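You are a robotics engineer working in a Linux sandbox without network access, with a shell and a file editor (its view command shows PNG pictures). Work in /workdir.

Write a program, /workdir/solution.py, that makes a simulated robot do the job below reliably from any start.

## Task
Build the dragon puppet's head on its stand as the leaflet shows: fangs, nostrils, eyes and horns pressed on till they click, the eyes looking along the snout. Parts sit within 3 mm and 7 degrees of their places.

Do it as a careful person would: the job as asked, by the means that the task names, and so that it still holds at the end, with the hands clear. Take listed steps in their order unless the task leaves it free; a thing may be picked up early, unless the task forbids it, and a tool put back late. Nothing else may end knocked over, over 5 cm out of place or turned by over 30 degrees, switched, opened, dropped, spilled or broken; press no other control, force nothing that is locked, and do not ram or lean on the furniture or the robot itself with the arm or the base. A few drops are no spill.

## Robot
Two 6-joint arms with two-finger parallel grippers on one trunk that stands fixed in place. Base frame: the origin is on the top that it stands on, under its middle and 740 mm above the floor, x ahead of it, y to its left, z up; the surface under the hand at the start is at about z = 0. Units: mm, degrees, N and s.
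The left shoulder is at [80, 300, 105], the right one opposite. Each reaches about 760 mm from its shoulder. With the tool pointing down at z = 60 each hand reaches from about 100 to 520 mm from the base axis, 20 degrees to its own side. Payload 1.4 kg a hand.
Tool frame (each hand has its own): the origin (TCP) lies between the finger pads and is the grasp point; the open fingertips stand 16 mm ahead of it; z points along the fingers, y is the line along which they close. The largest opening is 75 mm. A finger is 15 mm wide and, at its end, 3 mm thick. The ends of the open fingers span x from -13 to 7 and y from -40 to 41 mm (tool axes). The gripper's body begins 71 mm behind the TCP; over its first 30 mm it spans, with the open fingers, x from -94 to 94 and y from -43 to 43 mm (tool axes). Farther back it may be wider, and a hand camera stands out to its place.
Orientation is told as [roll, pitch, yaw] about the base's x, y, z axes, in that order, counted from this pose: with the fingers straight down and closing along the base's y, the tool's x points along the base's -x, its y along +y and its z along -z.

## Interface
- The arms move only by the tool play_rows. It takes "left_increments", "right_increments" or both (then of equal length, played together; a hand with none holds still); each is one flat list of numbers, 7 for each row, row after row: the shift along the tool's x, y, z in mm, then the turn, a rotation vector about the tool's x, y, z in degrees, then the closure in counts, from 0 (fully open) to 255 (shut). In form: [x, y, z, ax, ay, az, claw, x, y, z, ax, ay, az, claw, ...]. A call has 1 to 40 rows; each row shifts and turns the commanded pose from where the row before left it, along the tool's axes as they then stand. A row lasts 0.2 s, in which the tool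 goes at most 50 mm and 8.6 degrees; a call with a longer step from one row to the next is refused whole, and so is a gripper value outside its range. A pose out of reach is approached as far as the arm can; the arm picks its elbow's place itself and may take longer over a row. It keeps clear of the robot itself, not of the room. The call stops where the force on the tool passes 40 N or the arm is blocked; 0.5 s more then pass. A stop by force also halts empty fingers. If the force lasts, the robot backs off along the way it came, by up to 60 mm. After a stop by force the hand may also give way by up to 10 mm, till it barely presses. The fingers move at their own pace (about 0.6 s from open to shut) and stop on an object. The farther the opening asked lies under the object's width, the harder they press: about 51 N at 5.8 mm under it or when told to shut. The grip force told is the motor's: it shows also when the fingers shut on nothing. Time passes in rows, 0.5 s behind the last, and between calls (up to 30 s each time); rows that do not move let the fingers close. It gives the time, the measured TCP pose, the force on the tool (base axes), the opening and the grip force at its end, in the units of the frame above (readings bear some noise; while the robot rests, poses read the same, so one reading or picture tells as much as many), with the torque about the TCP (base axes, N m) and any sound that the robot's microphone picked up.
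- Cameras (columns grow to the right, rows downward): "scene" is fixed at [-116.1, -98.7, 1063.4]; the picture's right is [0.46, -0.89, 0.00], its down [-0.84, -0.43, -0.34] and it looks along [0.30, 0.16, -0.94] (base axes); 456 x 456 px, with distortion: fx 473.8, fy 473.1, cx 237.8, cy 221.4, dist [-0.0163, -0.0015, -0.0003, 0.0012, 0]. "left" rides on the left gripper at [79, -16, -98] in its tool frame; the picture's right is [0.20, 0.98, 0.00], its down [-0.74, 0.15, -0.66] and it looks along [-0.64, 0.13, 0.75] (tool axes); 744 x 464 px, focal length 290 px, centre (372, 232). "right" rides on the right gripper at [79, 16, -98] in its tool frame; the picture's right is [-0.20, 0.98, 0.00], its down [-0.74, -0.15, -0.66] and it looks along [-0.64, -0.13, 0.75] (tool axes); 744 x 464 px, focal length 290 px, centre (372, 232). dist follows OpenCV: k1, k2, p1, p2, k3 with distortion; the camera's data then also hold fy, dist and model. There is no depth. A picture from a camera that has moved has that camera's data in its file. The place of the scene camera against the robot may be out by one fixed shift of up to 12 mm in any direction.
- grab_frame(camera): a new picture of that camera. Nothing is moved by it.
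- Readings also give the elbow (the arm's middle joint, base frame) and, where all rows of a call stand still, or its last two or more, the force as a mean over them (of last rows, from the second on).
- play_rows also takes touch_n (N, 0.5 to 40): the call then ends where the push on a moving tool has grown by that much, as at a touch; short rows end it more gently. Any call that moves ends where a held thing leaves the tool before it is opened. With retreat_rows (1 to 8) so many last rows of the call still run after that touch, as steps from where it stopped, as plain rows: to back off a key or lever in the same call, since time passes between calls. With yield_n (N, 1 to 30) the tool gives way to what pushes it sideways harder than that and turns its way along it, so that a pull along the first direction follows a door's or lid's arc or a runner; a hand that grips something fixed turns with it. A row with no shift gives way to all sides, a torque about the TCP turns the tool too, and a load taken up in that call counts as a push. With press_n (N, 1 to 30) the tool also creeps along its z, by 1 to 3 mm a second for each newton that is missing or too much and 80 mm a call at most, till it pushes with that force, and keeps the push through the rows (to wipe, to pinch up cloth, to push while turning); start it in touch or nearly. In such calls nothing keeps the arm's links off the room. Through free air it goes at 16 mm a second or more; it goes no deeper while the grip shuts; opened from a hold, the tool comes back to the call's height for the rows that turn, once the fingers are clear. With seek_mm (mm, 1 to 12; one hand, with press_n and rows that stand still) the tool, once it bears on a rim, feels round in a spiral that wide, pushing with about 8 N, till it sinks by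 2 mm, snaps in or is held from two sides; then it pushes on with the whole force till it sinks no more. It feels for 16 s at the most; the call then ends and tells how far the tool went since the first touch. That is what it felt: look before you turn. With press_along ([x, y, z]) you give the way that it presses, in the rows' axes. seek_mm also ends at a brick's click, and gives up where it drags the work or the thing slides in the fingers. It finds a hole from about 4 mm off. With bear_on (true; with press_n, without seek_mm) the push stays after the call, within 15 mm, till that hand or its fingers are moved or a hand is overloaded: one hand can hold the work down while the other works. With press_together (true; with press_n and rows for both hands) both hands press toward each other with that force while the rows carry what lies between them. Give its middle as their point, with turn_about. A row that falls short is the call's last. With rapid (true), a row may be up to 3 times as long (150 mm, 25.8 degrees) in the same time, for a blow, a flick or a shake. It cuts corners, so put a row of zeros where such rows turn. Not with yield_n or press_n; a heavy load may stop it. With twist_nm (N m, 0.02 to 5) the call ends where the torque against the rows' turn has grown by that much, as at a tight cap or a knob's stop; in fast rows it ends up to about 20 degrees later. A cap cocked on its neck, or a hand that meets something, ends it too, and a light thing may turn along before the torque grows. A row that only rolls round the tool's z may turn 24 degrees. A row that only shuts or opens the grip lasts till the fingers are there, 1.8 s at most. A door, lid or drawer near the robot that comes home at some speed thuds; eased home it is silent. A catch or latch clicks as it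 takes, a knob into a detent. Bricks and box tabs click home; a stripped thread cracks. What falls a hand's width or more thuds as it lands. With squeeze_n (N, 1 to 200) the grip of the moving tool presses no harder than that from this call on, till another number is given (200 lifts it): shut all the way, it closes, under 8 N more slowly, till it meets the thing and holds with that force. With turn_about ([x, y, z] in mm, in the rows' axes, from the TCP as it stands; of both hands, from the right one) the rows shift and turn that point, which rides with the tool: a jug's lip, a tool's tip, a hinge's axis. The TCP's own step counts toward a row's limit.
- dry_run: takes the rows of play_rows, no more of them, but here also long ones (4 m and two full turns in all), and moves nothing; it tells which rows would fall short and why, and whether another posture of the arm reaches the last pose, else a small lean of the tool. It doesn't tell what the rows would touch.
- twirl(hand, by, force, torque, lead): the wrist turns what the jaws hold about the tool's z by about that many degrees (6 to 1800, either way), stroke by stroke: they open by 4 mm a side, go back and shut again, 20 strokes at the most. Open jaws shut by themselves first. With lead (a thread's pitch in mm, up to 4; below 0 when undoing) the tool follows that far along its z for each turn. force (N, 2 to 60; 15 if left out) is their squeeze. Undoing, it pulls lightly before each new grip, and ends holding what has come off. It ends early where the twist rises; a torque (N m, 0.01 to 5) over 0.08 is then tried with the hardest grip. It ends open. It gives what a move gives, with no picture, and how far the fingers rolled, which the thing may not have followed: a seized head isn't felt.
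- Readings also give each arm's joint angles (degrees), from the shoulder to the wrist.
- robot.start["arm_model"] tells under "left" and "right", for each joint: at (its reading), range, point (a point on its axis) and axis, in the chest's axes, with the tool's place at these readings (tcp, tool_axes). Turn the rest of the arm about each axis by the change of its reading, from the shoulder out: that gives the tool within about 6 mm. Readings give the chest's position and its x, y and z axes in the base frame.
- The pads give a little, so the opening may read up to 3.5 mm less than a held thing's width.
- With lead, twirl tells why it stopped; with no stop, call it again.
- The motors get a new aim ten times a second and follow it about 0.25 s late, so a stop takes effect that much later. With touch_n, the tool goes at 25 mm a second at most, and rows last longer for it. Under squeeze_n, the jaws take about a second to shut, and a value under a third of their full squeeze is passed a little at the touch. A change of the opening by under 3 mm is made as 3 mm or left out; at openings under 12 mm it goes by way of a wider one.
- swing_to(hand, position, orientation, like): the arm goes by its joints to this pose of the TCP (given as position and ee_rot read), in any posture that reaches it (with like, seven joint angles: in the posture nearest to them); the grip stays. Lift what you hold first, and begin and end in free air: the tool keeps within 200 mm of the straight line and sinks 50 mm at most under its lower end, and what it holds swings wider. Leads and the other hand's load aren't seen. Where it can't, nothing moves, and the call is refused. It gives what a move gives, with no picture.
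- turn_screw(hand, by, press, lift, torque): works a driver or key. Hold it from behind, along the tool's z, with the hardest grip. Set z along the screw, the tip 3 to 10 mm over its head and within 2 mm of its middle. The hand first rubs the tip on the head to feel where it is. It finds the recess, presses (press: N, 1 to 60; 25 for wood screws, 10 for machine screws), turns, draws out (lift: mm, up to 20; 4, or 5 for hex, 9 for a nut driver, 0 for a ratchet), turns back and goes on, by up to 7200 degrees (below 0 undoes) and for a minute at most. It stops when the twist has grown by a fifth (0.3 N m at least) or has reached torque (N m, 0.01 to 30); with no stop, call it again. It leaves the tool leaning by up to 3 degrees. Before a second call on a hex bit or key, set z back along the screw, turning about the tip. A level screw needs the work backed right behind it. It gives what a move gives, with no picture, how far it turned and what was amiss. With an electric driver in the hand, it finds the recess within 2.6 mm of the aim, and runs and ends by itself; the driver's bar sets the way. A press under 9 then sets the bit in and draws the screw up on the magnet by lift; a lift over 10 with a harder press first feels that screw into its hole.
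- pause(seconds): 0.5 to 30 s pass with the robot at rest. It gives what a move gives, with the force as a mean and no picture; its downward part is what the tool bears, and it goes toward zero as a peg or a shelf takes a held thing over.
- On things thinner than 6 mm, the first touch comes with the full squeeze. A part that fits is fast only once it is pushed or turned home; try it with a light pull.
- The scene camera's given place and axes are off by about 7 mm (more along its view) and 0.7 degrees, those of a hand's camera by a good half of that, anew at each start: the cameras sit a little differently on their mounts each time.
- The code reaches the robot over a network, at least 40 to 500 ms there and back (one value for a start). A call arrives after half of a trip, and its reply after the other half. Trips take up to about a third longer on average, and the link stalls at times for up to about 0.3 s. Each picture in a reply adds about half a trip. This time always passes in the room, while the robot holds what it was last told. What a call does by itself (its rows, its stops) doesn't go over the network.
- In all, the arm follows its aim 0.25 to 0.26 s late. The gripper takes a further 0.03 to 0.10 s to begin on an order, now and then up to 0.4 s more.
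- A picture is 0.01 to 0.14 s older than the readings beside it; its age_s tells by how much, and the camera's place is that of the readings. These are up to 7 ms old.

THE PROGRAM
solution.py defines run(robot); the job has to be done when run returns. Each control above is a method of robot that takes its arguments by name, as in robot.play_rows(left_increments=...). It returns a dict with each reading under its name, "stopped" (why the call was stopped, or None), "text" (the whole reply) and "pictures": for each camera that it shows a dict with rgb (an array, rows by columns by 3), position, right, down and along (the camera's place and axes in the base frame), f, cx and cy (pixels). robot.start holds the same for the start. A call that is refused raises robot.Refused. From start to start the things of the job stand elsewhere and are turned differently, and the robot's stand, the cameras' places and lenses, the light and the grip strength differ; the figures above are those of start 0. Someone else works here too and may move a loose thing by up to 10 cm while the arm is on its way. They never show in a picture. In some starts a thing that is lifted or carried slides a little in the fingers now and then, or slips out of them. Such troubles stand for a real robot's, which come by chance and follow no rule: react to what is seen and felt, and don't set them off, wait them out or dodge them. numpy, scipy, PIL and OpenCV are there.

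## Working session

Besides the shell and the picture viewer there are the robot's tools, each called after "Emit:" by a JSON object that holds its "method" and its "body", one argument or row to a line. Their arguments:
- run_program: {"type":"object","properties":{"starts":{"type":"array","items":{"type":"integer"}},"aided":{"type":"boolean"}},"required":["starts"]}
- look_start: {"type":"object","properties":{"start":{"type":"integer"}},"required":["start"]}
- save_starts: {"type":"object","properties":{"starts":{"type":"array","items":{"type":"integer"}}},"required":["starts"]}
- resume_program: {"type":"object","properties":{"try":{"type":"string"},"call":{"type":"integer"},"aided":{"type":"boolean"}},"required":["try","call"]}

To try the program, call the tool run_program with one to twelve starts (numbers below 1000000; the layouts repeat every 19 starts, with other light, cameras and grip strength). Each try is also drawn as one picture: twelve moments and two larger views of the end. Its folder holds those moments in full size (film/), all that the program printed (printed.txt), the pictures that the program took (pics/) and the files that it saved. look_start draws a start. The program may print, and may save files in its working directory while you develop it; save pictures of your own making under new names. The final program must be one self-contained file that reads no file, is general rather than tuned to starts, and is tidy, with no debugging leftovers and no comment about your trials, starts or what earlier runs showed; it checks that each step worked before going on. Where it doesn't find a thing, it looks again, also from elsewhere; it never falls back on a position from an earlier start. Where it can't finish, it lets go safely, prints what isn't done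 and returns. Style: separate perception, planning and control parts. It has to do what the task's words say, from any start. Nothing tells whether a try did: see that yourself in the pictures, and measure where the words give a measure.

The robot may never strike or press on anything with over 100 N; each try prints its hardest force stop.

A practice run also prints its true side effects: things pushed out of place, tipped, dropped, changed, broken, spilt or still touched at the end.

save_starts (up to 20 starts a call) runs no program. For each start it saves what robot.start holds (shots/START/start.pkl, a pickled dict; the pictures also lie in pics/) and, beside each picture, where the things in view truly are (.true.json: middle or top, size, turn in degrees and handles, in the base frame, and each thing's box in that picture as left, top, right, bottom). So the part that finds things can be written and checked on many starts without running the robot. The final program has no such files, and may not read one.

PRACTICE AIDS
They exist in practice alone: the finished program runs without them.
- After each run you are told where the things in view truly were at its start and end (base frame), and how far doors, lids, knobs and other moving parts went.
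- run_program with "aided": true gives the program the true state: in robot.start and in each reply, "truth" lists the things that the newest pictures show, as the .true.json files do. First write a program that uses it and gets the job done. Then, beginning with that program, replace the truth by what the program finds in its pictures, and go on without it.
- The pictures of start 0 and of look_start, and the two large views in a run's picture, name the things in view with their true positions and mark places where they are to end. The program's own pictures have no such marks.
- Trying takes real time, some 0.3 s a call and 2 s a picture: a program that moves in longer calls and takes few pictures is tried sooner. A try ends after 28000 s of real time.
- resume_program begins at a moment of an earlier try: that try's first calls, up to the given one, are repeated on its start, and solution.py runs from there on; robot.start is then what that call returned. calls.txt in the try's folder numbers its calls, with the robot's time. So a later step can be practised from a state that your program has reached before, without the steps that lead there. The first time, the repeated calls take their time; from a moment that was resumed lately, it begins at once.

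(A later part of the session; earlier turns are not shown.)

```bash
cd /workdir && cat src/g_grasping.py
```

```text
# ======================================================================
# Planning: grips and ways to carry a part
# ======================================================================

STANDOFF = 28.0
HOVER, APPROACH = 2.5, 13.0
PUSH = 30.0
HOLD_DOWN = 14.0
NUDGE = 32.0
GOOD_ENOUGH, STOPOVER, HANDOVER = 4.5, 2.0, 4.0
HAND_CORNERS = np.array([(104, 0, -93), (104, 0, -126), (-60, 0, -38)]
                        + [(x, y, -66) for x in (-97, -45, 7) for y in (-46, 46)])
SHUT_TIP = block(-4.5, 6.8, -2.7, 2.7, FINGERTIP, FINGERTIP)
FINGER_END = np.array([(x, y, z) for y in (0, 2.8) for x, z in ((6.8, FINGERTIP), (1, FINGERTIP), (-4.5, FINGERTIP))]
                      + [(x, y, z) for x, y, z in ((6.8, 4, 7), (-12, 4, 7), (6.8, 5.6, -2), (-20, 5.6, -2))])

# Grips: the tool's pose in the part's axes, the part's width, how far to open round it, and what speaks against it.
Grips = collections.namedtuple("Grips", "tools widths openings costs")
# One carry: the arm, its grip, the part's pose before and after, its cost, whether it ends at
# the "seat", on the "ground" or in the other "hand", and the grip that the other hand then takes.
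Carry = collections.namedtuple("Carry", "side grip start goal cost to onward", defaults=[None])


def chosen(grips, index):
    return Grips(*(field[index] for field in grips))


def joined(*several):
    return Grips(*map(np.concatenate, zip(*several)))


def spread_out(frames, points):
    """The same points in each of several frames."""
    return points @ frames[:, :3, :3].transpose(0, 2, 1) + frames[:, None, :3, 3]


def pad_margin(x, z):
    """How far points (tool axes) lie within the face of a finger."""
    return np.min([FINGERTIP - 0.7 - z, 6.6 - x, (x + 5 + 0.9 * (13.7 - z)) * 0.74, z + 16], 0)


def grips_in(kind, zone, count):
    """Random grips in a zone of a kind that lie well on the pads and leave the rest of the part alone."""
    across = zone.across * RANDOM.choice([-1, 1], (count, 1))
    # Cubing draws a share of the directions toward the part's own axes.
    along = unit(np.cross(across, RANDOM.normal(size=(count, 3)) ** RANDOM.choice([1, 1, 3], (count, 1)) + 1e-6))
    axes = np.stack([np.cross(across, along), across, along], -1)
    on_pad = np.c_[RANDOM.uniform(-5, 3, count), np.zeros(count), np.minimum(RANDOM.uniform(2, 14, count), 13)]
    tools = poses(axes, RANDOM.choice(zone.points, count) - (axes @ on_pad[..., None])[..., 0])
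    # Fingers that reach below the part's shoulder would meet its seat first, so most are lifted clear of that.
    lowest = (tools[:, 2, :3] @ (FINGER_END * [1, 0, 1]).T).min(1) + tools[:, 2, 3]
    lift = np.maximum(SHOULDERS.get(kind, -np.inf) + RANDOM.uniform(1.3, 3.0, count) - lowest, 0)
    tools[:, 2, 3] += np.where((lift < 7) & (RANDOM.random(count) < 0.8), lift, 0)
    local = (zone.points - tools[:, None, :3, 3]) @ axes
    cover = np.clip(pad_margin(local[..., 0], local[..., 2]) / 2.0, 0, 1).sum(1) / zone.enough
    spare = RANDOM.choice([5.5, 9.0, 14.0], count)
    grips = Grips(tools, np.full(count, zone.width), np.minimum(zone.width + spare, FULL_OPENING),
                  zone.drawback + 5 * (1 - np.minimum(cover, 1)) + 0.4 * (spare < 10) + 1.2 * (spare < 7))
    grips = chosen(grips, cover > 0.5)
    hand = spread_out(grips.tools, hand_balls("left", zone.width + 1.5)[:, :3])
    near = norm(hand - SHAPES[kind].centre) < SHAPES[kind].radius
    clash = np.zeros(near.shape, bool)
    clash[near] = SHAPES[kind].contains(hand[near], 0.2)
    return chosen(grips, ~clash.any(1))


@functools.cache
def grips_on(kind):
    count = 3000 if kind in SPUN else 9000 if kind == "eye" else 5000
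    grips = joined(*(grips_in(kind, zone, count) for zone in ZONES[kind]))
    if kind == "eye":
        spins = poses(turns_about(Z, RANDOM.uniform(0, 360, len(grips.tools))), np.zeros(3))
        grips = grips._replace(tools=spins @ grips.tools)
    return grips


def alike_poses(kind, frame, step=12):
    """All poses that leave a part as it is at this one."""
    if kind not in SPUN:
        return frame @ np.array(sameness(kind))
    towards = Z if abs(frame[2, 2]) < 0.95 else X
    spins = poses(turns_about(Z, np.arange(0, 360, step)), np.zeros(3))
    return pose(frames_along(frame[:3, 2], towards), frame[:3, 3]) @ spins


def pushing_aims(chain, point, force):
    """How far beyond its joints an arm has to aim to push with a force at a point."""
    return joint_torques(chain, point, force) / STIFFNESS


def leverage(chain, place):
    """How far (degrees a newton) the wrist has to aim beyond itself to press a part home."""
    return norm(pushing_aims(chain, place[..., :3, 3], -place[..., :3, 2])[..., 3:])


class Station:
    """Places at which a hand may be on a part. It comes with open fingers along its z, and carries along lift."""

    def __init__(self, space, places, lift, least=0.2, push=None, surcharge=0.0):
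        self.space, self.places, self.lift, self.least, self.push = space, places, lift, least, push
        self.surcharge = surcharge + np.zeros(len(places))

    def rough_costs(self, grips):
        """For each grip and place what speaks against it, going by the joints and the fingertips alone."""
        errors, tools = self.space.errors, self.places[None] @ grips.tools[:, None]
        lowest = (tools[..., 2, :3] @ HAND_CORNERS.T).min(-1) + tools[..., 2, 3]
        rows, columns = np.nonzero((lowest > 3) & (tools[..., 2, 2] < 0.5))
        joints = backward(errors.side, inverse(errors.ground.pose()) @ tools[rows, columns]) - errors.offsets.value
        good = reachable(joints, 2)
        rows, columns, joints = rows[good], columns[good], joints[good]
        tools = tools[rows, columns]
        cost = 3 * np.exp(-joint_margin(joints) / 4) + self.surcharge[columns] + self.space.wariness(tools)
        room = self.space.distances(spread_out(tools, HAND_CORNERS), 20.0).min(1) - 3
        cost += np.where(room > 0, 2.5 * np.exp(-np.abs(room) / 6), np.inf)
        if self.push is not None:
            beyond = pushing_aims(errors.chain(joints + errors.offsets.value), self.places[columns, :3, 3], self.push)
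            cost += 0.05 * norm(beyond[:, 3:]) + 0.2 * np.maximum(0, -joint_margin(joints + beyond))
        for s, widths in itertools.product((1, -1), (grips.widths, grips.openings)):
            live = np.nonzero(np.isfinite(cost))[0]
            ends = (FINGER_END + widths[rows[live], None, None] / 2 * Y) * [1, s, 1]
            room = self.space.distances(spread_out(tools[live], ends), 6.0).min(1)
            cost[live] += np.where(room > self.least, 0.6 * np.exp(-np.maximum(room - self.least, 0)), np.inf)
        costs = np.full((len(grips.tools), len(self.places)), np.inf)
        costs[rows, columns] = cost
        return costs

    def room_costs(self, grips, columns):
        """What more speaks against each grip at its place once the whole arm and its way are reckoned with."""
        tools = self.places[columns] @ grips.tools
        costs = np.zeros(len(tools))
        for shift, widths in ((0 * Z, grips.openings), (-STANDOFF * tools[:, :3, 2], grips.openings),
                              (-0.4 * STANDOFF * tools[:, :3, 2], grips.openings), (self.lift, grips.widths)):
            for width in np.unique(widths):
                todo = np.nonzero((widths == width) & np.isfinite(costs))[0]
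                if len(todo):
                    joints = self.space.errors.joints_for(moved_by(tools, shift)[todo])
                    room = self.space.clearance(joints, width, spare=3.0)
                    drawback = 0.4 * np.exp(-np.maximum(room, 0) / 2) + 1.5 * np.exp((JOINT_LOW[2] - joints[:, 2]) / 6)
                    possible = (room > self.least) & reachable(joints, 1.5 if self.least > 0 else -1.5)
                    costs[todo] += np.where(possible, drawback, np.inf)
        return costs


def best_grips(grips, stations, keep=1, rounds=12):
    """The grips that serve best at all the stations, with their whole costs, and for each its place in each."""
    tables = []
    for station in stations:
        table = station.rough_costs(grips)
        good = np.isfinite(table).any(1)
        grips, tables = chosen(grips, good), [earlier[good] for earlier in tables + [table]]
    sure = [np.full(table.shape, np.inf) for table in tables]
    for number in range(rounds):
        hope = grips.costs + sum(np.minimum(a, b).min(1) for a, b in zip(tables, sure))
        known = grips.costs + sum(table.min(1) for table in sure)
        open_ = np.nonzero(hope < np.sort(np.r_[known, [np.inf] * keep])[keep - 1] - 0.6)[0]
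        if not len(open_):
            break
        rows = open_[np.argsort(hope[open_] + 0.4 * number * RANDOM.random(len(open_)))[:200]]
        for station, table, exact in zip(stations, tables, sure):
            columns = (table[rows] + 0.2 * number * RANDOM.random(table[rows].shape)).argmin(1)
            new = table[rows, columns] < exact[rows].min(1)
            at = rows[new], columns[new]
            exact[at] = table[at] + station.room_costs(chosen(grips, at[0]), at[1])
            table[at] = np.inf
    known = grips.costs + sum(table.min(1) for table in sure)
    best = np.argsort(known)[:min(keep, np.isfinite(known).sum())]
    return chosen(grips._replace(costs=known), best), [table[best].argmin(1) for table in sure]


def plan_poke(space, spots, way, force):
    """A tool pose at which shut fingers can push on one of the spots along a way, and that spot."""
    count = 6000
    axes = frames_along(way + RANDOM.normal(size=(count, 3)) * 0.45, RANDOM.normal(size=(count, 3)))
    corners = SHUT_TIP @ axes.transpose(0, 2, 1)
    touched = RANDOM.choice(spots, count)
    tools = poses(axes, touched - corners.mean(1) - np.ptp(corners @ way, axis=1)[:, None] / 2 * way)
    joints, back = (space.errors.joints_for(moved_by(tools, -way * height)) for height in (6, STANDOFF))
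    beyond = pushing_aims(space.errors.chain_at(joints), touched, force * way)
    margin = np.min([joint_margin(each) for each in (joints, back, joints + beyond)], 0)
    costs = np.where((margin > 2) & (axes[:, :, 2] @ way > 0.55), 3 * np.exp(-np.abs(margin) / 5), np.inf)
    costs += 2 * (1 - axes[:, :, 2] @ way) + 0.05 * norm(beyond[:, 3:]) + space.wariness(tools)
    best = np.argsort(costs)[:min(400, np.isfinite(costs).sum())]
    things = Space(space.errors, [body for body in space.bodies if body.kind not in ("arm", "finger")])
    robot = Space(space.errors, [body for body in space.bodies if body.kind in ("arm", "finger")])
    for postures in (joints[best], back[best]):
        room, apart = things.clearance(postures, 0.0, spare=3.0), robot.clearance(postures, 0.0)
        costs[best] += np.where((room > 2.5) & (apart > 15), 6 * np.exp(-np.abs(apart - 15) / 6), np.inf)
    if not np.isfinite(costs[best]).any():
        raise NoWay("there is no room for a hand to push")
    index = best[costs[best].argmin()]
    return tools[index], touched[index]


def plan_pinch(world, skull, goal):
    """The arm and the grip that best pinch the snout of a skull that lies about at goal."""
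    grips = grips_in("skull", SNOUT, 4000)
    grips = grips._replace(openings=grips.widths + 20, costs=grips.costs + 3 * (1 + grips.tools[:, 2, 2]))
    options = []
    for side in SIDES:
        best = best_grips(grips, [Station(world.space(side, without=[skull]), goal[None], 0 * Z, 3.0)])[0]
        options += [(cost, side, chosen(best, 0)) for cost in best.costs]
    if not options:
        raise Trouble("no way to get at the snout")
    return min(options, key=lambda option: option[0])[1:]


def plan_nudge(space, body, ground):
    """A tool pose from which shut fingers can sweep a part into more room, their shift, and its cost."""
    count, centre = 3000, body.centre()
    points, floor = apply(body.pose(), body.shape.balls(2.0, 0.0)[:, :3]), ground(centre[None])[0]
    points = RANDOM.permutation(points)[:300]
    if points[:, 2].max() < floor + 2.6:
        return []
    ways = turns_about(Z, np.arange(0, 360, 10)) @ X
    beneath = ("table", "mat") if floor else ("table",)
    others = Space(None, [other for other in space.bodies if other.kind not in beneath])
    rooms = np.array([others.distances(points + step * ways[:, None]).min(1) for step in (0, 6, 15, NUDGE)])
    strain = np.min([np.abs(norm((centre + NUDGE * ways - arm_base(side))[:, :2]) - 330) for side in SIDES], 0)
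    free = (rooms[1:] > np.minimum(rooms[0] - 0.3, 5)).all(0) & (ground(centre + 1.5 * NUDGE * ways) == floor)
    drawbacks = np.where(free, strain / 15 - np.minimum(rooms[-1], 16) / 2, np.inf)
    index = RANDOM.integers(len(ways), size=count)
    ways, heights = ways[index], RANDOM.uniform(floor + 1, points[:, 2].max() - 1.6, count)
    axes = frames_along(RANDOM.normal(size=(count, 3)) * 0.4 - Z, RANDOM.normal(size=(count, 3)))
    tips = SHUT_TIP @ axes.transpose(0, 2, 1)
    in_lane = (points[:, 2] > heights[:, None]) & (np.abs(np.cross(ways, Z) @ (points - centre).T) < 7)
    thickness = np.ptp(tips @ ways[..., None], axis=1)[:, 0]
    behind = np.where(in_lane, ways @ (centre - points).T, 0).max(1) + thickness / 2 + 2.5
    places = (centre - behind[:, None] * ways - tips.mean(1)) * [1, 1, 0] + (heights - tips[..., 2].min(1))[:, None] * Z
    tools = poses(axes, places)
    stages = [space.errors.joints_for(moved_by(tools, shift))
              for shift in (0 * Z, STANDOFF * Z, 0.3 * NUDGE * ways, NUDGE * ways, NUDGE * ways + STANDOFF * Z)]
    tipping = (heights - floor) / (points[:, 2].max() - floor)
    costs = drawbacks[index] + 4 * tipping + 3 * (axes[:, :, 2] * ways).sum(1) ** 2
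    costs[~np.all([reachable(joints) for joints in stages], 0) | ~in_lane.any(1)] = np.inf
    costs[space.distances(spread_out(tools, SHUT_TIP), 3.0).min(1) < 0.3] = np.inf
    best = np.argsort(costs)[:min(300, np.isfinite(costs).sum())]
    for joints in stages:
        best = best[space.clearance(joints[best], 0.0, spare=3.0) > 0.3]
    return [(tools[k], NUDGE * ways[k], costs[k]) for k in best[:1]]


def resting(kind, up, yaw, spot):
    """The pose of a kind that lies on a spot with its direction up pointing up."""
    shape, rotation = SHAPES[kind], turn(yaw * Z) @ turn_onto(up, Z)
    return pose(rotation, spot + (shape.centre @ up - (shape.points @ up).min()) * Z - rotation @ shape.centre)


def askew(kind, rest, tilt):
    """A resting pose tilted by a rotation vector, still touching the ground."""
    shape = SHAPES[kind]
    tilted = turned_about(rest, turn(tilt), apply(rest, shape.centre))
    return shifted(tilted, (apply(rest, shape.points)[:, 2].min() - apply(tilted, shape.points)[:, 2].min()) * Z)


def fallen(kind, frame):
    """The pose that a part comes to rest in when it is let go askew."""
    tilt = angle_between(frame[:3, 2], Z)
    change = min((tilt - angle_between(up, Z) for up, _ in RESTS[kind]), key=abs)
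    return askew(kind, frame, change * unit(np.cross(frame[:3, 2], Z))) if kind in TURNED else frame


def between_hands(side, opening, other_tools, other_opening):
    """About the least gap between one hand and the other at each of some poses in its axes."""
    bodies = hand_bodies(Frame(np.eye(4)), opening) + [fixed("arm", CAMERA_BOX[side], np.eye(4))]
    balls = hand_balls(OTHER[side], other_opening)
    centres = spread_out(other_tools, balls[:, :3])
    gaps = [body.shape.outside(centres - body.pose()[:3, 3]) - (8 if body.kind == "arm" else 0) for body in bodies]
    return (np.min(gaps, 0) - balls[:, 3]).min(1)


def hand_pairs(kind, side, givers, takers):
    """Yields grips in which both hands can be on a part, the best first: the giver's index, the taker, their cost."""
    first, second = (RANDOM.integers(len(grips.costs), size=30000) for grips in (givers, takers))
    same = np.array(sameness(kind)) if kind not in SPUN else alike_poses(kind, np.eye(4))
    takers = chosen(takers, second)._replace(tools=RANDOM.choice(same, len(second)) @ takers.tools[second])
    relative = np.linalg.inv(givers.tools)[first] @ takers.tools
    tips = norm(relative[:, :3, 3] + 8 * relative[:, :3, 2] - 8 * Z)
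    costs = givers.costs[first] + takers.costs + np.maximum(relative[:, 2, 2], 0)
    order = np.argsort(costs + RANDOM.random(len(costs)))
    order = order[(relative[order, 2, 2] < 0.55) & (tips[order] > 4)][:3000]
    for index in order:
        giver, taker = chosen(givers, first[index]), chosen(takers, index)
        coming = relative[index] @ poses(np.eye(3), -np.array([0, 12, STANDOFF])[:, None] * Z)
        going = moved_by(relative[index], np.array([0, 12, STANDOFF])[:, None] * Z)
        if all(between_hands(side, *state).min() > 3 for state in (
                (giver.widths, coming[:1], taker.widths), (giver.widths, coming, taker.openings),
                (giver.openings, going, taker.widths))):
            yield first[index], taker, costs[index]


def meeting_pose(kind, grips, spaces):
    """A pose of a part in the air at which both arms can have their grips on it."""
    count = 5000
    rotations = Rotation.random(count, RANDOM).as_matrix()
    middles = RANDOM.uniform([190, -170, 110], [400, 170, 330], (count, 3))
    parts = poses(rotations, middles - rotations @ SHAPES[kind].centre)
    costs, postures = middles[:, 2] / 150, {}
    for side, grip in grips.items():
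        postures[side] = [spaces[side].errors.joints_for(parts @ grip.tools @ pose(None, -back * Z))
                          for back in (0, 45)]
        margin = np.min([joint_margin(joints) for joints in postures[side]], 0)
        costs += np.where(margin > 3, 3 * np.exp(-np.abs(margin) / 8), np.inf)
    best = np.argsort(costs)[:min(60, np.isfinite(costs).sum())]
    for side, grip in grips.items():
        load = load_balls(SHAPES[kind], inverse(grip.tools))
        for joints in postures[side]:
            best = best[spaces[side].clearance(joints[best], grip.openings, load) > 20]
    for index in best:
        links = link_bodies(ToolFrame(spaces["left"].errors, postures["left"][0][index], 0.0))
        if Space(spaces["right"].errors, links).clearance(postures["right"][0][index], grips["right"].openings)[0] > 20:
            return parts[index]
    raise NoWay("the hands cannot meet")


class CarryPlanner:
    """Finds how a part gets to its seat: at once, by way of the mat, or from hand to hand."""

    def __init__(self, world, seat, body=None, side=None):
        """It plans for a body that is yet to be gripped, or for what the hand on one side holds."""
        self.world, self.body, self.kind, self.seat = world, body, seat.kind, seat
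        self.spaces = {each: world.space(each, without=[body]) for each in SIDES}
        goal = world.seat_pose(seat)
        self.seating = {each: Station(space, alike_poses(self.kind, goal), (seat.depth + APPROACH) * goal[:3, 2],
                                      0.9 if body else -0.3, -0.5 * PUSH * goal[:3, 2])
                        for each, space in self.spaces.items()}
        if body:
            self.grips, self.start, self.may_seat = grips_on(self.kind), body.pose(), body.sure
            self.pick_from(alike_poses(self.kind, self.start))
        else:
            held = world.held[side]
            grip = held.grip._replace(tools=inverse(held.in_hand()), costs=0.0)
            self.grips, self.start = Grips(*map(np.array, zip(grip))), world.tools[side].pose() @ held.in_hand()
            self.may_seat, self.tries = held.tries < 2, held.tries
            self.starts, self.picking = self.start[None], {side: []}

    def pick_from(self, starts):
        self.starts, places = starts, moved_by(starts, self.world.settling(self.body) * Z)
        self.picking = {side: [Station(space, places, 20 * Z)] for side, space in self.spaces.items()}

    def carries(self, side, station, to):
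        grips, places = best_grips(self.grips, self.picking[side] + [station])
        return [Carry(side, chosen(grips, 0), self.starts[places[0][0] if self.body else 0], station.places[goal],
                      grips.costs[0], to) for goal in places[-1]]

    def direct(self):
        return [carry for side in self.picking if self.may_seat
                for carry in self.carries(side, self.seating[side], "seat")]

    def outlook(self):
        """About what it costs to bring the body to its seat, and which arm will go for it."""
        nearer = min(SIDES, key=lambda side: norm(self.start[:3, 3] - arm_base(side)))
        return min([(carry.cost, carry.side) for carry in self.direct()] + [(20.0, nearer)])

    def stopovers(self):
        """Poses in which the part may be let go, how far askew (0 to 1) each is, and which rest it then comes to."""
        kind, spun, options = self.kind, self.kind in SPUN, []
        ways = RESTS[kind] * ((42 if spun else 120) // len(RESTS[kind]))
        for number, ((up, slant), spot) in enumerate(zip(ways, self.world.free_spots(kind, self.body, len(ways)))):
            for rest in alike_poses(kind, resting(kind, up, RANDOM.uniform(0, 360), spot), 30):
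                axis = rest[:3, 1] if spun else turn(RANDOM.uniform(0, 360) * Z) @ X
                if not spun or abs(axis[2]) < 0.55:
                    shares = (0, 0.6, -0.6, 1, -1) if slant and abs(axis[2]) < 0.1 else (0,)
                    options += [(askew(kind, rest, share * slant * axis), abs(share), number) for share in shares]
        return map(np.array, zip(*options))

    def prospects(self):
        """Stopovers and, for each arm, grips, all with about what it takes from there till the part is seated."""
        places, slants, rests = self.stopovers()
        every, spun = grips_on(self.kind), self.kind in SPUN
        some = chosen(every, RANDOM.permutation(len(every.costs))[:300 if spun else 1200])
        grips, tables, ahead = {}, {}, {}
        for side, space in self.spaces.items():
            finals = best_grips(every, [self.seating[side]], 100 if spun else 400)[0]
            grips[side] = joined(finals, some)
            tables[side] = Station(space, places, 20 * Z).rough_costs(grips[side])
            ahead[side] = np.where(np.arange(len(grips[side].costs)) < len(finals.costs), 0.0, np.inf)
        for _ in range(3):
            from_rest = np.full(rests.max() + 1, np.inf)
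            for side, table in tables.items():
                costs = (table + (grips[side].costs + ahead[side])[:, None]).min(0)
                np.minimum.at(from_rest, rests[slants == 0], costs[slants == 0])
            from_place = STOPOVER + slants + from_rest[rests]
            ahead = {side: np.minimum(ahead[side], (table + from_place).min(1)) for side, table in tables.items()}
        grips = {side: each._replace(costs=each.costs + ahead[side]) for side, each in grips.items()}
        return places, from_place, {side: chosen(each, np.isfinite(each.costs)) for side, each in grips.items()}

    def by_way_of_ground(self, side):
        places, costs, _ = self.prospects
        good = np.isfinite(costs)
        return self.carries(side, Station(self.spaces[side], places[good], 20 * Z, surcharge=costs[good]), "ground") \
            if good.any() else []

    def from_hand_to_hand(self, side):
        givers, starts = best_grips(self.grips, self.picking[side], 250) if self.body else (self.grips, [[0]])
        takers = self.prospects[2][OTHER[side]]
        if not len(givers.costs) or not len(takers.costs):
            return []
        for index, taker, cost in itertools.islice(hand_pairs(self.kind, side, givers, takers), 25):
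            giver = chosen(givers, index)
            with contextlib.suppress(NoWay):
                goal = meeting_pose(self.kind, {side: giver, OTHER[side]: taker}, self.spaces)
                return [Carry(side, giver, self.starts[starts[0][index]], goal, HANDOVER + cost, "hand", taker)]
        return []

    def options(self):
        options = self.direct()
        for more, bother in ((self.by_way_of_ground, 0), (self.from_hand_to_hand, HANDOVER + 2)):
            if min((carry.cost for carry in options), default=np.inf) > GOOD_ENOUGH + bother:
                options += [carry._replace(cost=0.8 * carry.cost + 0.6)
                            for side in self.picking for carry in more(side)]
        return options

    def plan(self):
        """The best carry. As a last resort, wide open fingers meet a long part askew and turn it as they close."""
        options = self.options()
        for roll in (10, 20) if self.body and self.kind in ("jaw", "skull") else ():
            if not options:
                self.grips = self.grips._replace(openings=np.minimum(self.grips.widths + 12 + 0.6 * roll, FULL_OPENING))
                rolls = [turned_about(np.eye(4), turn(s * roll * X), self.body.shape.centre) for s in (1, -1)]
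                self.pick_from(self.start @ rolls)
                options = self.options()
        if not options and not self.body:
            self.may_seat = self.tries < 5
            options = self.direct() or [self.plan_release()]
        if not options:
            raise NoGrip(f"no way to carry the {self.kind}")
        return min(options, key=lambda carry: carry.cost)

    def plan_nudge(self):
        """The arm that best sweeps the body into more room, its tool's pose before that, and the shift."""
        options = [(side, *nudge) for side, space in self.spaces.items()
                   for nudge in plan_nudge(space, self.body, self.world.ground)]
        if not options or afloat(self.body, self.world.ground) < -5:
            raise Trouble(f"no way to get at the {self.kind}")
        return min(options, key=lambda option: option[-1])[:-1]

    def plan_release(self):
        """A carry that puts the held part down anywhere."""
        (side,), up = self.picking, self.start[2, :3]
        spots = self.world.free_spots(self.kind, None, 200)
        as_held = [resting(self.kind, up, RANDOM.uniform(0, 360), spot) for spot in spots]
        for places in (next(self.stopovers()), np.array(as_held)):
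            for carry in self.carries(side, Station(self.spaces[side], places, 20 * Z), "ground"):
                return carry
        raise NoWay(f"there is no place to put the {self.kind} down")

    def presses(self, spin):
        """Carries that take the body from how it sits down onto its seat, where it is then still spun by so much."""
        seat = self.world.seat_pose(self.seat)
        options, places = [], alike_poses(self.kind, seat)
        starts, goals = places @ pose(turn(self.body.spin * Z), self.body.rise * Z), places @ pose(turn(spin * Z))
        for side, space in self.spaces.items():
            stations = [Station(space, goals, 0 * Z, 0.9, -3 * PUSH * seat[:3, 2])]
            if self.body.spin:
                stations.append(Station(space, starts, 0 * Z))
            grips, (best, *_) = best_grips(self.grips, stations, 4)
            options += [Carry(side, chosen(grips, k), starts[place], goals[place], grips.costs[k], "seat")
                        for k, place in enumerate(best)]
        return options

    def plan_press(self):
        """A grip in which to set the body right and press it home, such that the other hand can hold the head down.

        An eye that looks far aside is turned only part of the way, as far as there is room for the hand.
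        """
        spin = self.body.spin
        for left in dict.fromkeys(spin - np.clip(spin, -most, most) for most in (45, 25, 12)):
            for carry in sorted(self.presses(left), key=lambda carry: carry.cost + RANDOM.random()):
                if self.can_hold_down(carry):
                    return carry
        raise Trouble(f"no way to press the {self.kind}")

    def can_hold_down(self, carry):
        spots, errors = self.world.holding_spots(self.seat), self.spaces[carry.side].errors
        if not len(spots) or not self.seat.clicks:
            return True
        arm = arm_bodies(ToolFrame(errors, errors.joints_for(carry.goal @ carry.grip.tools), 0.0), carry.grip.widths)
        space, spots = self.spaces[OTHER[carry.side]], apply(self.world.base(self.seat).pose(), spots)
        with contextlib.suppress(NoWay):
            return plan_poke(Space(space.errors, space.bodies + arm), spots, -Z, HOLD_DOWN)
```

```bash
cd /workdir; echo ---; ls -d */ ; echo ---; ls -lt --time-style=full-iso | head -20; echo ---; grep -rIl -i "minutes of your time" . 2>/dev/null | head
```

```text
---
__pycache__/
pics/
runs/
shots/
src/
start0/
tmp/
---
total 520
drwxr-xr-x 150 agent agent   4096 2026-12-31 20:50:52.146132830 +0000 runs
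drwxr-xr-x  14 agent agent   4096 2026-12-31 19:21:52.269907603 +0000 tmp
drwxr-xr-x   2 agent agent   4096 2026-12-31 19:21:51.593907575 +0000 __pycache__
-rw-r--r--   1 agent agent 178321 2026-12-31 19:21:51.445907568 +0000 solution.py
-rw-r--r--   1 agent agent   4280 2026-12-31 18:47:15.244121372 +0000 tail_m.py
-rw-r--r--   1 agent agent   1646 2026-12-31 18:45:05.200051527 +0000 fv.py
-rw-r--r--   1 agent agent   2276 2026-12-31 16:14:17.013432875 +0000 tail_l.py
-rw-r--r--   1 agent agent    755 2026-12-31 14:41:02.829196922 +0000 pm.py
-rw-r--r--   1 agent agent   3835 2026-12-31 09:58:45.831800129 +0000 tail_b.py
-rw-r--r--   1 agent agent    938 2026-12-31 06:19:00.215926400 +0000 dv.py
-rwxr-xr-x   1 agent agent    268 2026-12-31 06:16:28.236419084 +0000 build.sh
-rw-r--r--   1 agent agent    831 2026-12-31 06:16:28.231933771 +0000 devsrc.py
-rw-r--r--   1 agent agent   4059 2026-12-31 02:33:41.091883084 +0000 tail_x.py
-rw-r--r--   1 agent agent    551 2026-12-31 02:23:58.623331619 +0000 seg.py
-rw-r--r--   1 agent agent   1895 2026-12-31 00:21:04.353400395 +0000 rp.py
-rw-r--r--   1 agent agent   1457 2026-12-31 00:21:04.345778380 +0000 lg.py
-rw-r--r--   1 agent agent    650 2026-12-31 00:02:15.275687257 +0000 tr.py
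-rw-r--r--   1 agent agent   1376 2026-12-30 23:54:25.356189464 +0000 sv.py
---
```

```bash
cd /workdir; ls runs | tail -20; ls runs/042_start3002 | head -20
```

```text
039_start2008
039_start2009
039_start2011
039_start2012
039_start2013
040_start0
040_start15
040_start2
041_start3004
041_start3005
041_start3008
041_start3009
041_start3011
042_start3002
042_start3003
042_start3006
042_start3013
042_start3016
042_start3017
042_start3019
calls.txt
film
film.png
pics
printed.txt
solution.py
```

```bash
cd /workdir; ls runs/042_start3002/pics | head -8; ls runs/042_start3002/pics | wc -l; cat runs/042_start3002/pics/$(ls runs/042_start3002/pics | grep json | sed -n 5p); echo; head -12 runs/042_start3002/calls.txt; cat runs/042_start3002/printed.txt; cat rp.py pm.py dv.py; cat tmp/g2.py
```

```text
000_left.json
000_left.png
000_right.json
000_right.png
000_scene.json
000_scene.png
006_left.json
006_left.png
910
{"position": [514.0, 493.9, 310.6], "right": [-0.3538, -0.9279, -0.1172], "down": [-0.881, 0.2887, 0.3747], "along": [-0.3138, 0.2358, -0.9197], "f": 289.6, "cx": 372.0, "cy": 232.0, "age_s": 0.041}
1 5.8 s play_rows
2 10.5 s play_rows
3 14.9 s play_rows
4 15.3 s grab_frame
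5 19.0 s play_rows
6 19.3 s grab_frame
7 24.1 s play_rows
8 24.5 s grab_frame
9 27.9 s play_rows
10 28.3 s grab_frame
11 31.7 s play_rows
12 32.1 s grab_frame
The head is built.
"offline replay of a logged try"
from dv import *
exec(compile(open('devlog.py').read(),'devlog.py','exec'))
class Replay:
    class Refused(Exception): pass
    def __init__(s,run):
        s.dir=sorted(glob.glob(f'runs/{run}'))[-1]; s.log=pickle.load(open(s.dir+'/log.pkl','rb')); s.n=0
        s.end=max(int(f.split('ck_')[1].split('_')[0]) for f in glob.glob(s.dir+'/ck_*')); s.first=s.end-len(s.log)
        s.pics=sorted(glob.glob(s.dir+'/pics/*.png'),key=lambda f:int(f.split('/')[-1].split('_')[0])); grabs=[i for i,l in enumerate(s.log) if l[0]=='grab_frame']
        s.pic=dict(zip(grabs,s.pics[len(s.pics)-len(grabs):]))
    def reply(s,i):
        d=dict(s.log[i][2])
        if i in s.pic: d['pictures']={c:dict(p,rgb=cv2.imread(s.pic[i])[:,:,::-1]) for c,p in d['pictures'].items()}
        return d
    def __getattr__(s,name):
        def g(**k):
            i=s.n-s.first
            if i>=len(s.log) or s.log[i][0]!=name: raise EOFError(f'replay diverged at {s.n}')
            s.n+=1; return s.reply(i)
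        return g
def resume(run,ck):
    r=Replay(run); f=ck if '/' in str(ck) else glob.glob(f'{r.dir}/ck_{ck}_*')[0]; return load_state(open(f,'rb').read(),r)
def before(run,call):
    "the builder at the last checkpoint up to this call"
    f=max((f for f in glob.glob(f'runs/{run}/ck_*') if int(f.split('ck_')[1].split('_')[0])<=call),key=lambda f:int(f.split('ck_')[1].split('_')[0])); return resume(run,f)[0]
def views_in(b,lo,hi):
    "the views of calls lo..hi, from the builder's checkpoint on"
    r=b.rig.robot; out=[]
    for i in range(r.n-r.first,hi-r.first):
        if r.log[i][0]=='play_rows':
            for a in b.arms.values(): a.read(r.log[i][2])
        elif i+r.first+1>=lo and r.log[i][0]=='grab_frame':
            s=r.log[i][1]['camera']; out.append(b.world.hand_view(r.reply(i)['pictures'][s],b.arms[s],b.arms[OTHER[s]]))
    r.n=hi; return out
"""pm.py RUN lo hi [scale] [cols]: montage of an unaided run's pictures"""
import sys,glob,re,cv2,numpy as np,json
from mont import mont
run,lo,hi=sys.argv[1],int(sys.argv[2]),int(sys.argv[3])
scale=float(sys.argv[4]) if len(sys.argv)>4 else 0.36
cols=int(sys.argv[5]) if len(sys.argv)>5 else 5
fs=sorted(glob.glob(f'runs/{run}/pics/*.png'),key=lambda f:int(re.search(r'pics/(\d+)',f)[1]))
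ims=[]
for f in fs:
    n=int(re.search(r'pics/(\d+)',f)[1])
    if lo<=n<=hi:
        im=cv2.imread(f); 
        if 'scene' not in f: im=np.ascontiguousarray(im[::-1,::-1])
        im=(255*(im/255.)**0.75).astype(np.uint8)
        cv2.putText(im,f.split('/')[-1][:-4],(5,45),0,1.4,(255,255,255),3)
        ims.append(im)
print(len(ims))
mont(ims,cols,scale=scale)
import glob,pickle,sys,types
for f in sorted(glob.glob(__import__('os').environ.get('SRC','src')+'/*.py')): exec(compile(open(f).read(),f,'exec'))
from mont import *
np.set_printoptions(suppress=True,linewidth=190,precision=2)
NS=types.SimpleNamespace
def draw(view,found,s=2,crop=None):
    im=(255*(np.clip(view.image,0,255)/255.)**.7).astype(np.uint8)[:,:,::-1]; im=cv2.resize(im,None,fx=s,fy=s,interpolation=cv2.INTER_CUBIC)
    for o in found:
        if o.view is not view: continue
        px=view.project(apply(o.body.pose(),o.local))[0]
        for u,t,a in zip(px,o.trust,o.agreeing()):
            cv2.circle(im,tuple(np.round((u+.5)*s*4-2).astype(int)),4 if s<3 else 5,(0,255,0) if a else (0,255,255) if t>0 else (0,0,255),-1,cv2.LINE_AA,2)
    if crop is not None:
        c,r=crop; im=cv2.getRectSubPix(im,(2*r*s,2*r*s),tuple(float(x) for x in (np.array(c)+.5)*s))
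    return np.ascontiguousarray(im[::-1,::-1])
import time
from rp import *
for run,ck,lo,hi,true in (('040_start2',None,308,312,-59),('040_start2',None,308,317,-59),('040_start2',None,308,322,-59),('040_start2',None,308,327,-59),('040_start0',None,277,281,-56),('040_start0',None,277,286,-56),('040_start15',None,276,280,-57),('040_start0',None,389,393,131)):
    cks=sorted(int(f.split('ck_')[1].split('_')[0]) for f in glob.glob(f'runs/{run}/ck_*'))
    c=min(k for k in cks if k>=hi)
    b,_=resume(run,c); w=b.world; r=b.rig.robot
    eye=[x for x in w.built if x.kind=='eye'][-1]; eye.frame=w.seated(eye.seat,1.0,1.0)
    r.n=lo-6; views=views_in(b,lo,hi)
    sure=w.find_gaze(eye,views); guess=turn_vector(inverse(eye.seat.pose)@eye.frame.local())[2]
    gaze=(w.seat_pose(eye.seat)@pose(turn(true*Z)))[:3,:3]@GAZE
    out=[]
    for keep in (1,0):
        if not keep: eye.frame=w.seated(eye.seat,1.0,1.0)
        for side in SIDES:
            arm=b.arms[side]
            ps=telling_views(w.space(side),arm.opening,eye,[],w.things(),2,views)
            cams=[ToolFrame(w.errors[side],j,0.0).pose()@w.errors[side].mount for j in ps]
            out.append(f"{'guess' if keep else 'old'} {side[0]} "+','.join(f'{angle_between(c[:3,3]-eye.centre(),gaze):.0f}' for c in cams))
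    print(run,len(views),sure,round(guess),'seen at',[round(angle_between(v.eye()-eye.centre(),gaze)) for v in views],*out,sep=' | ',flush=True)
```

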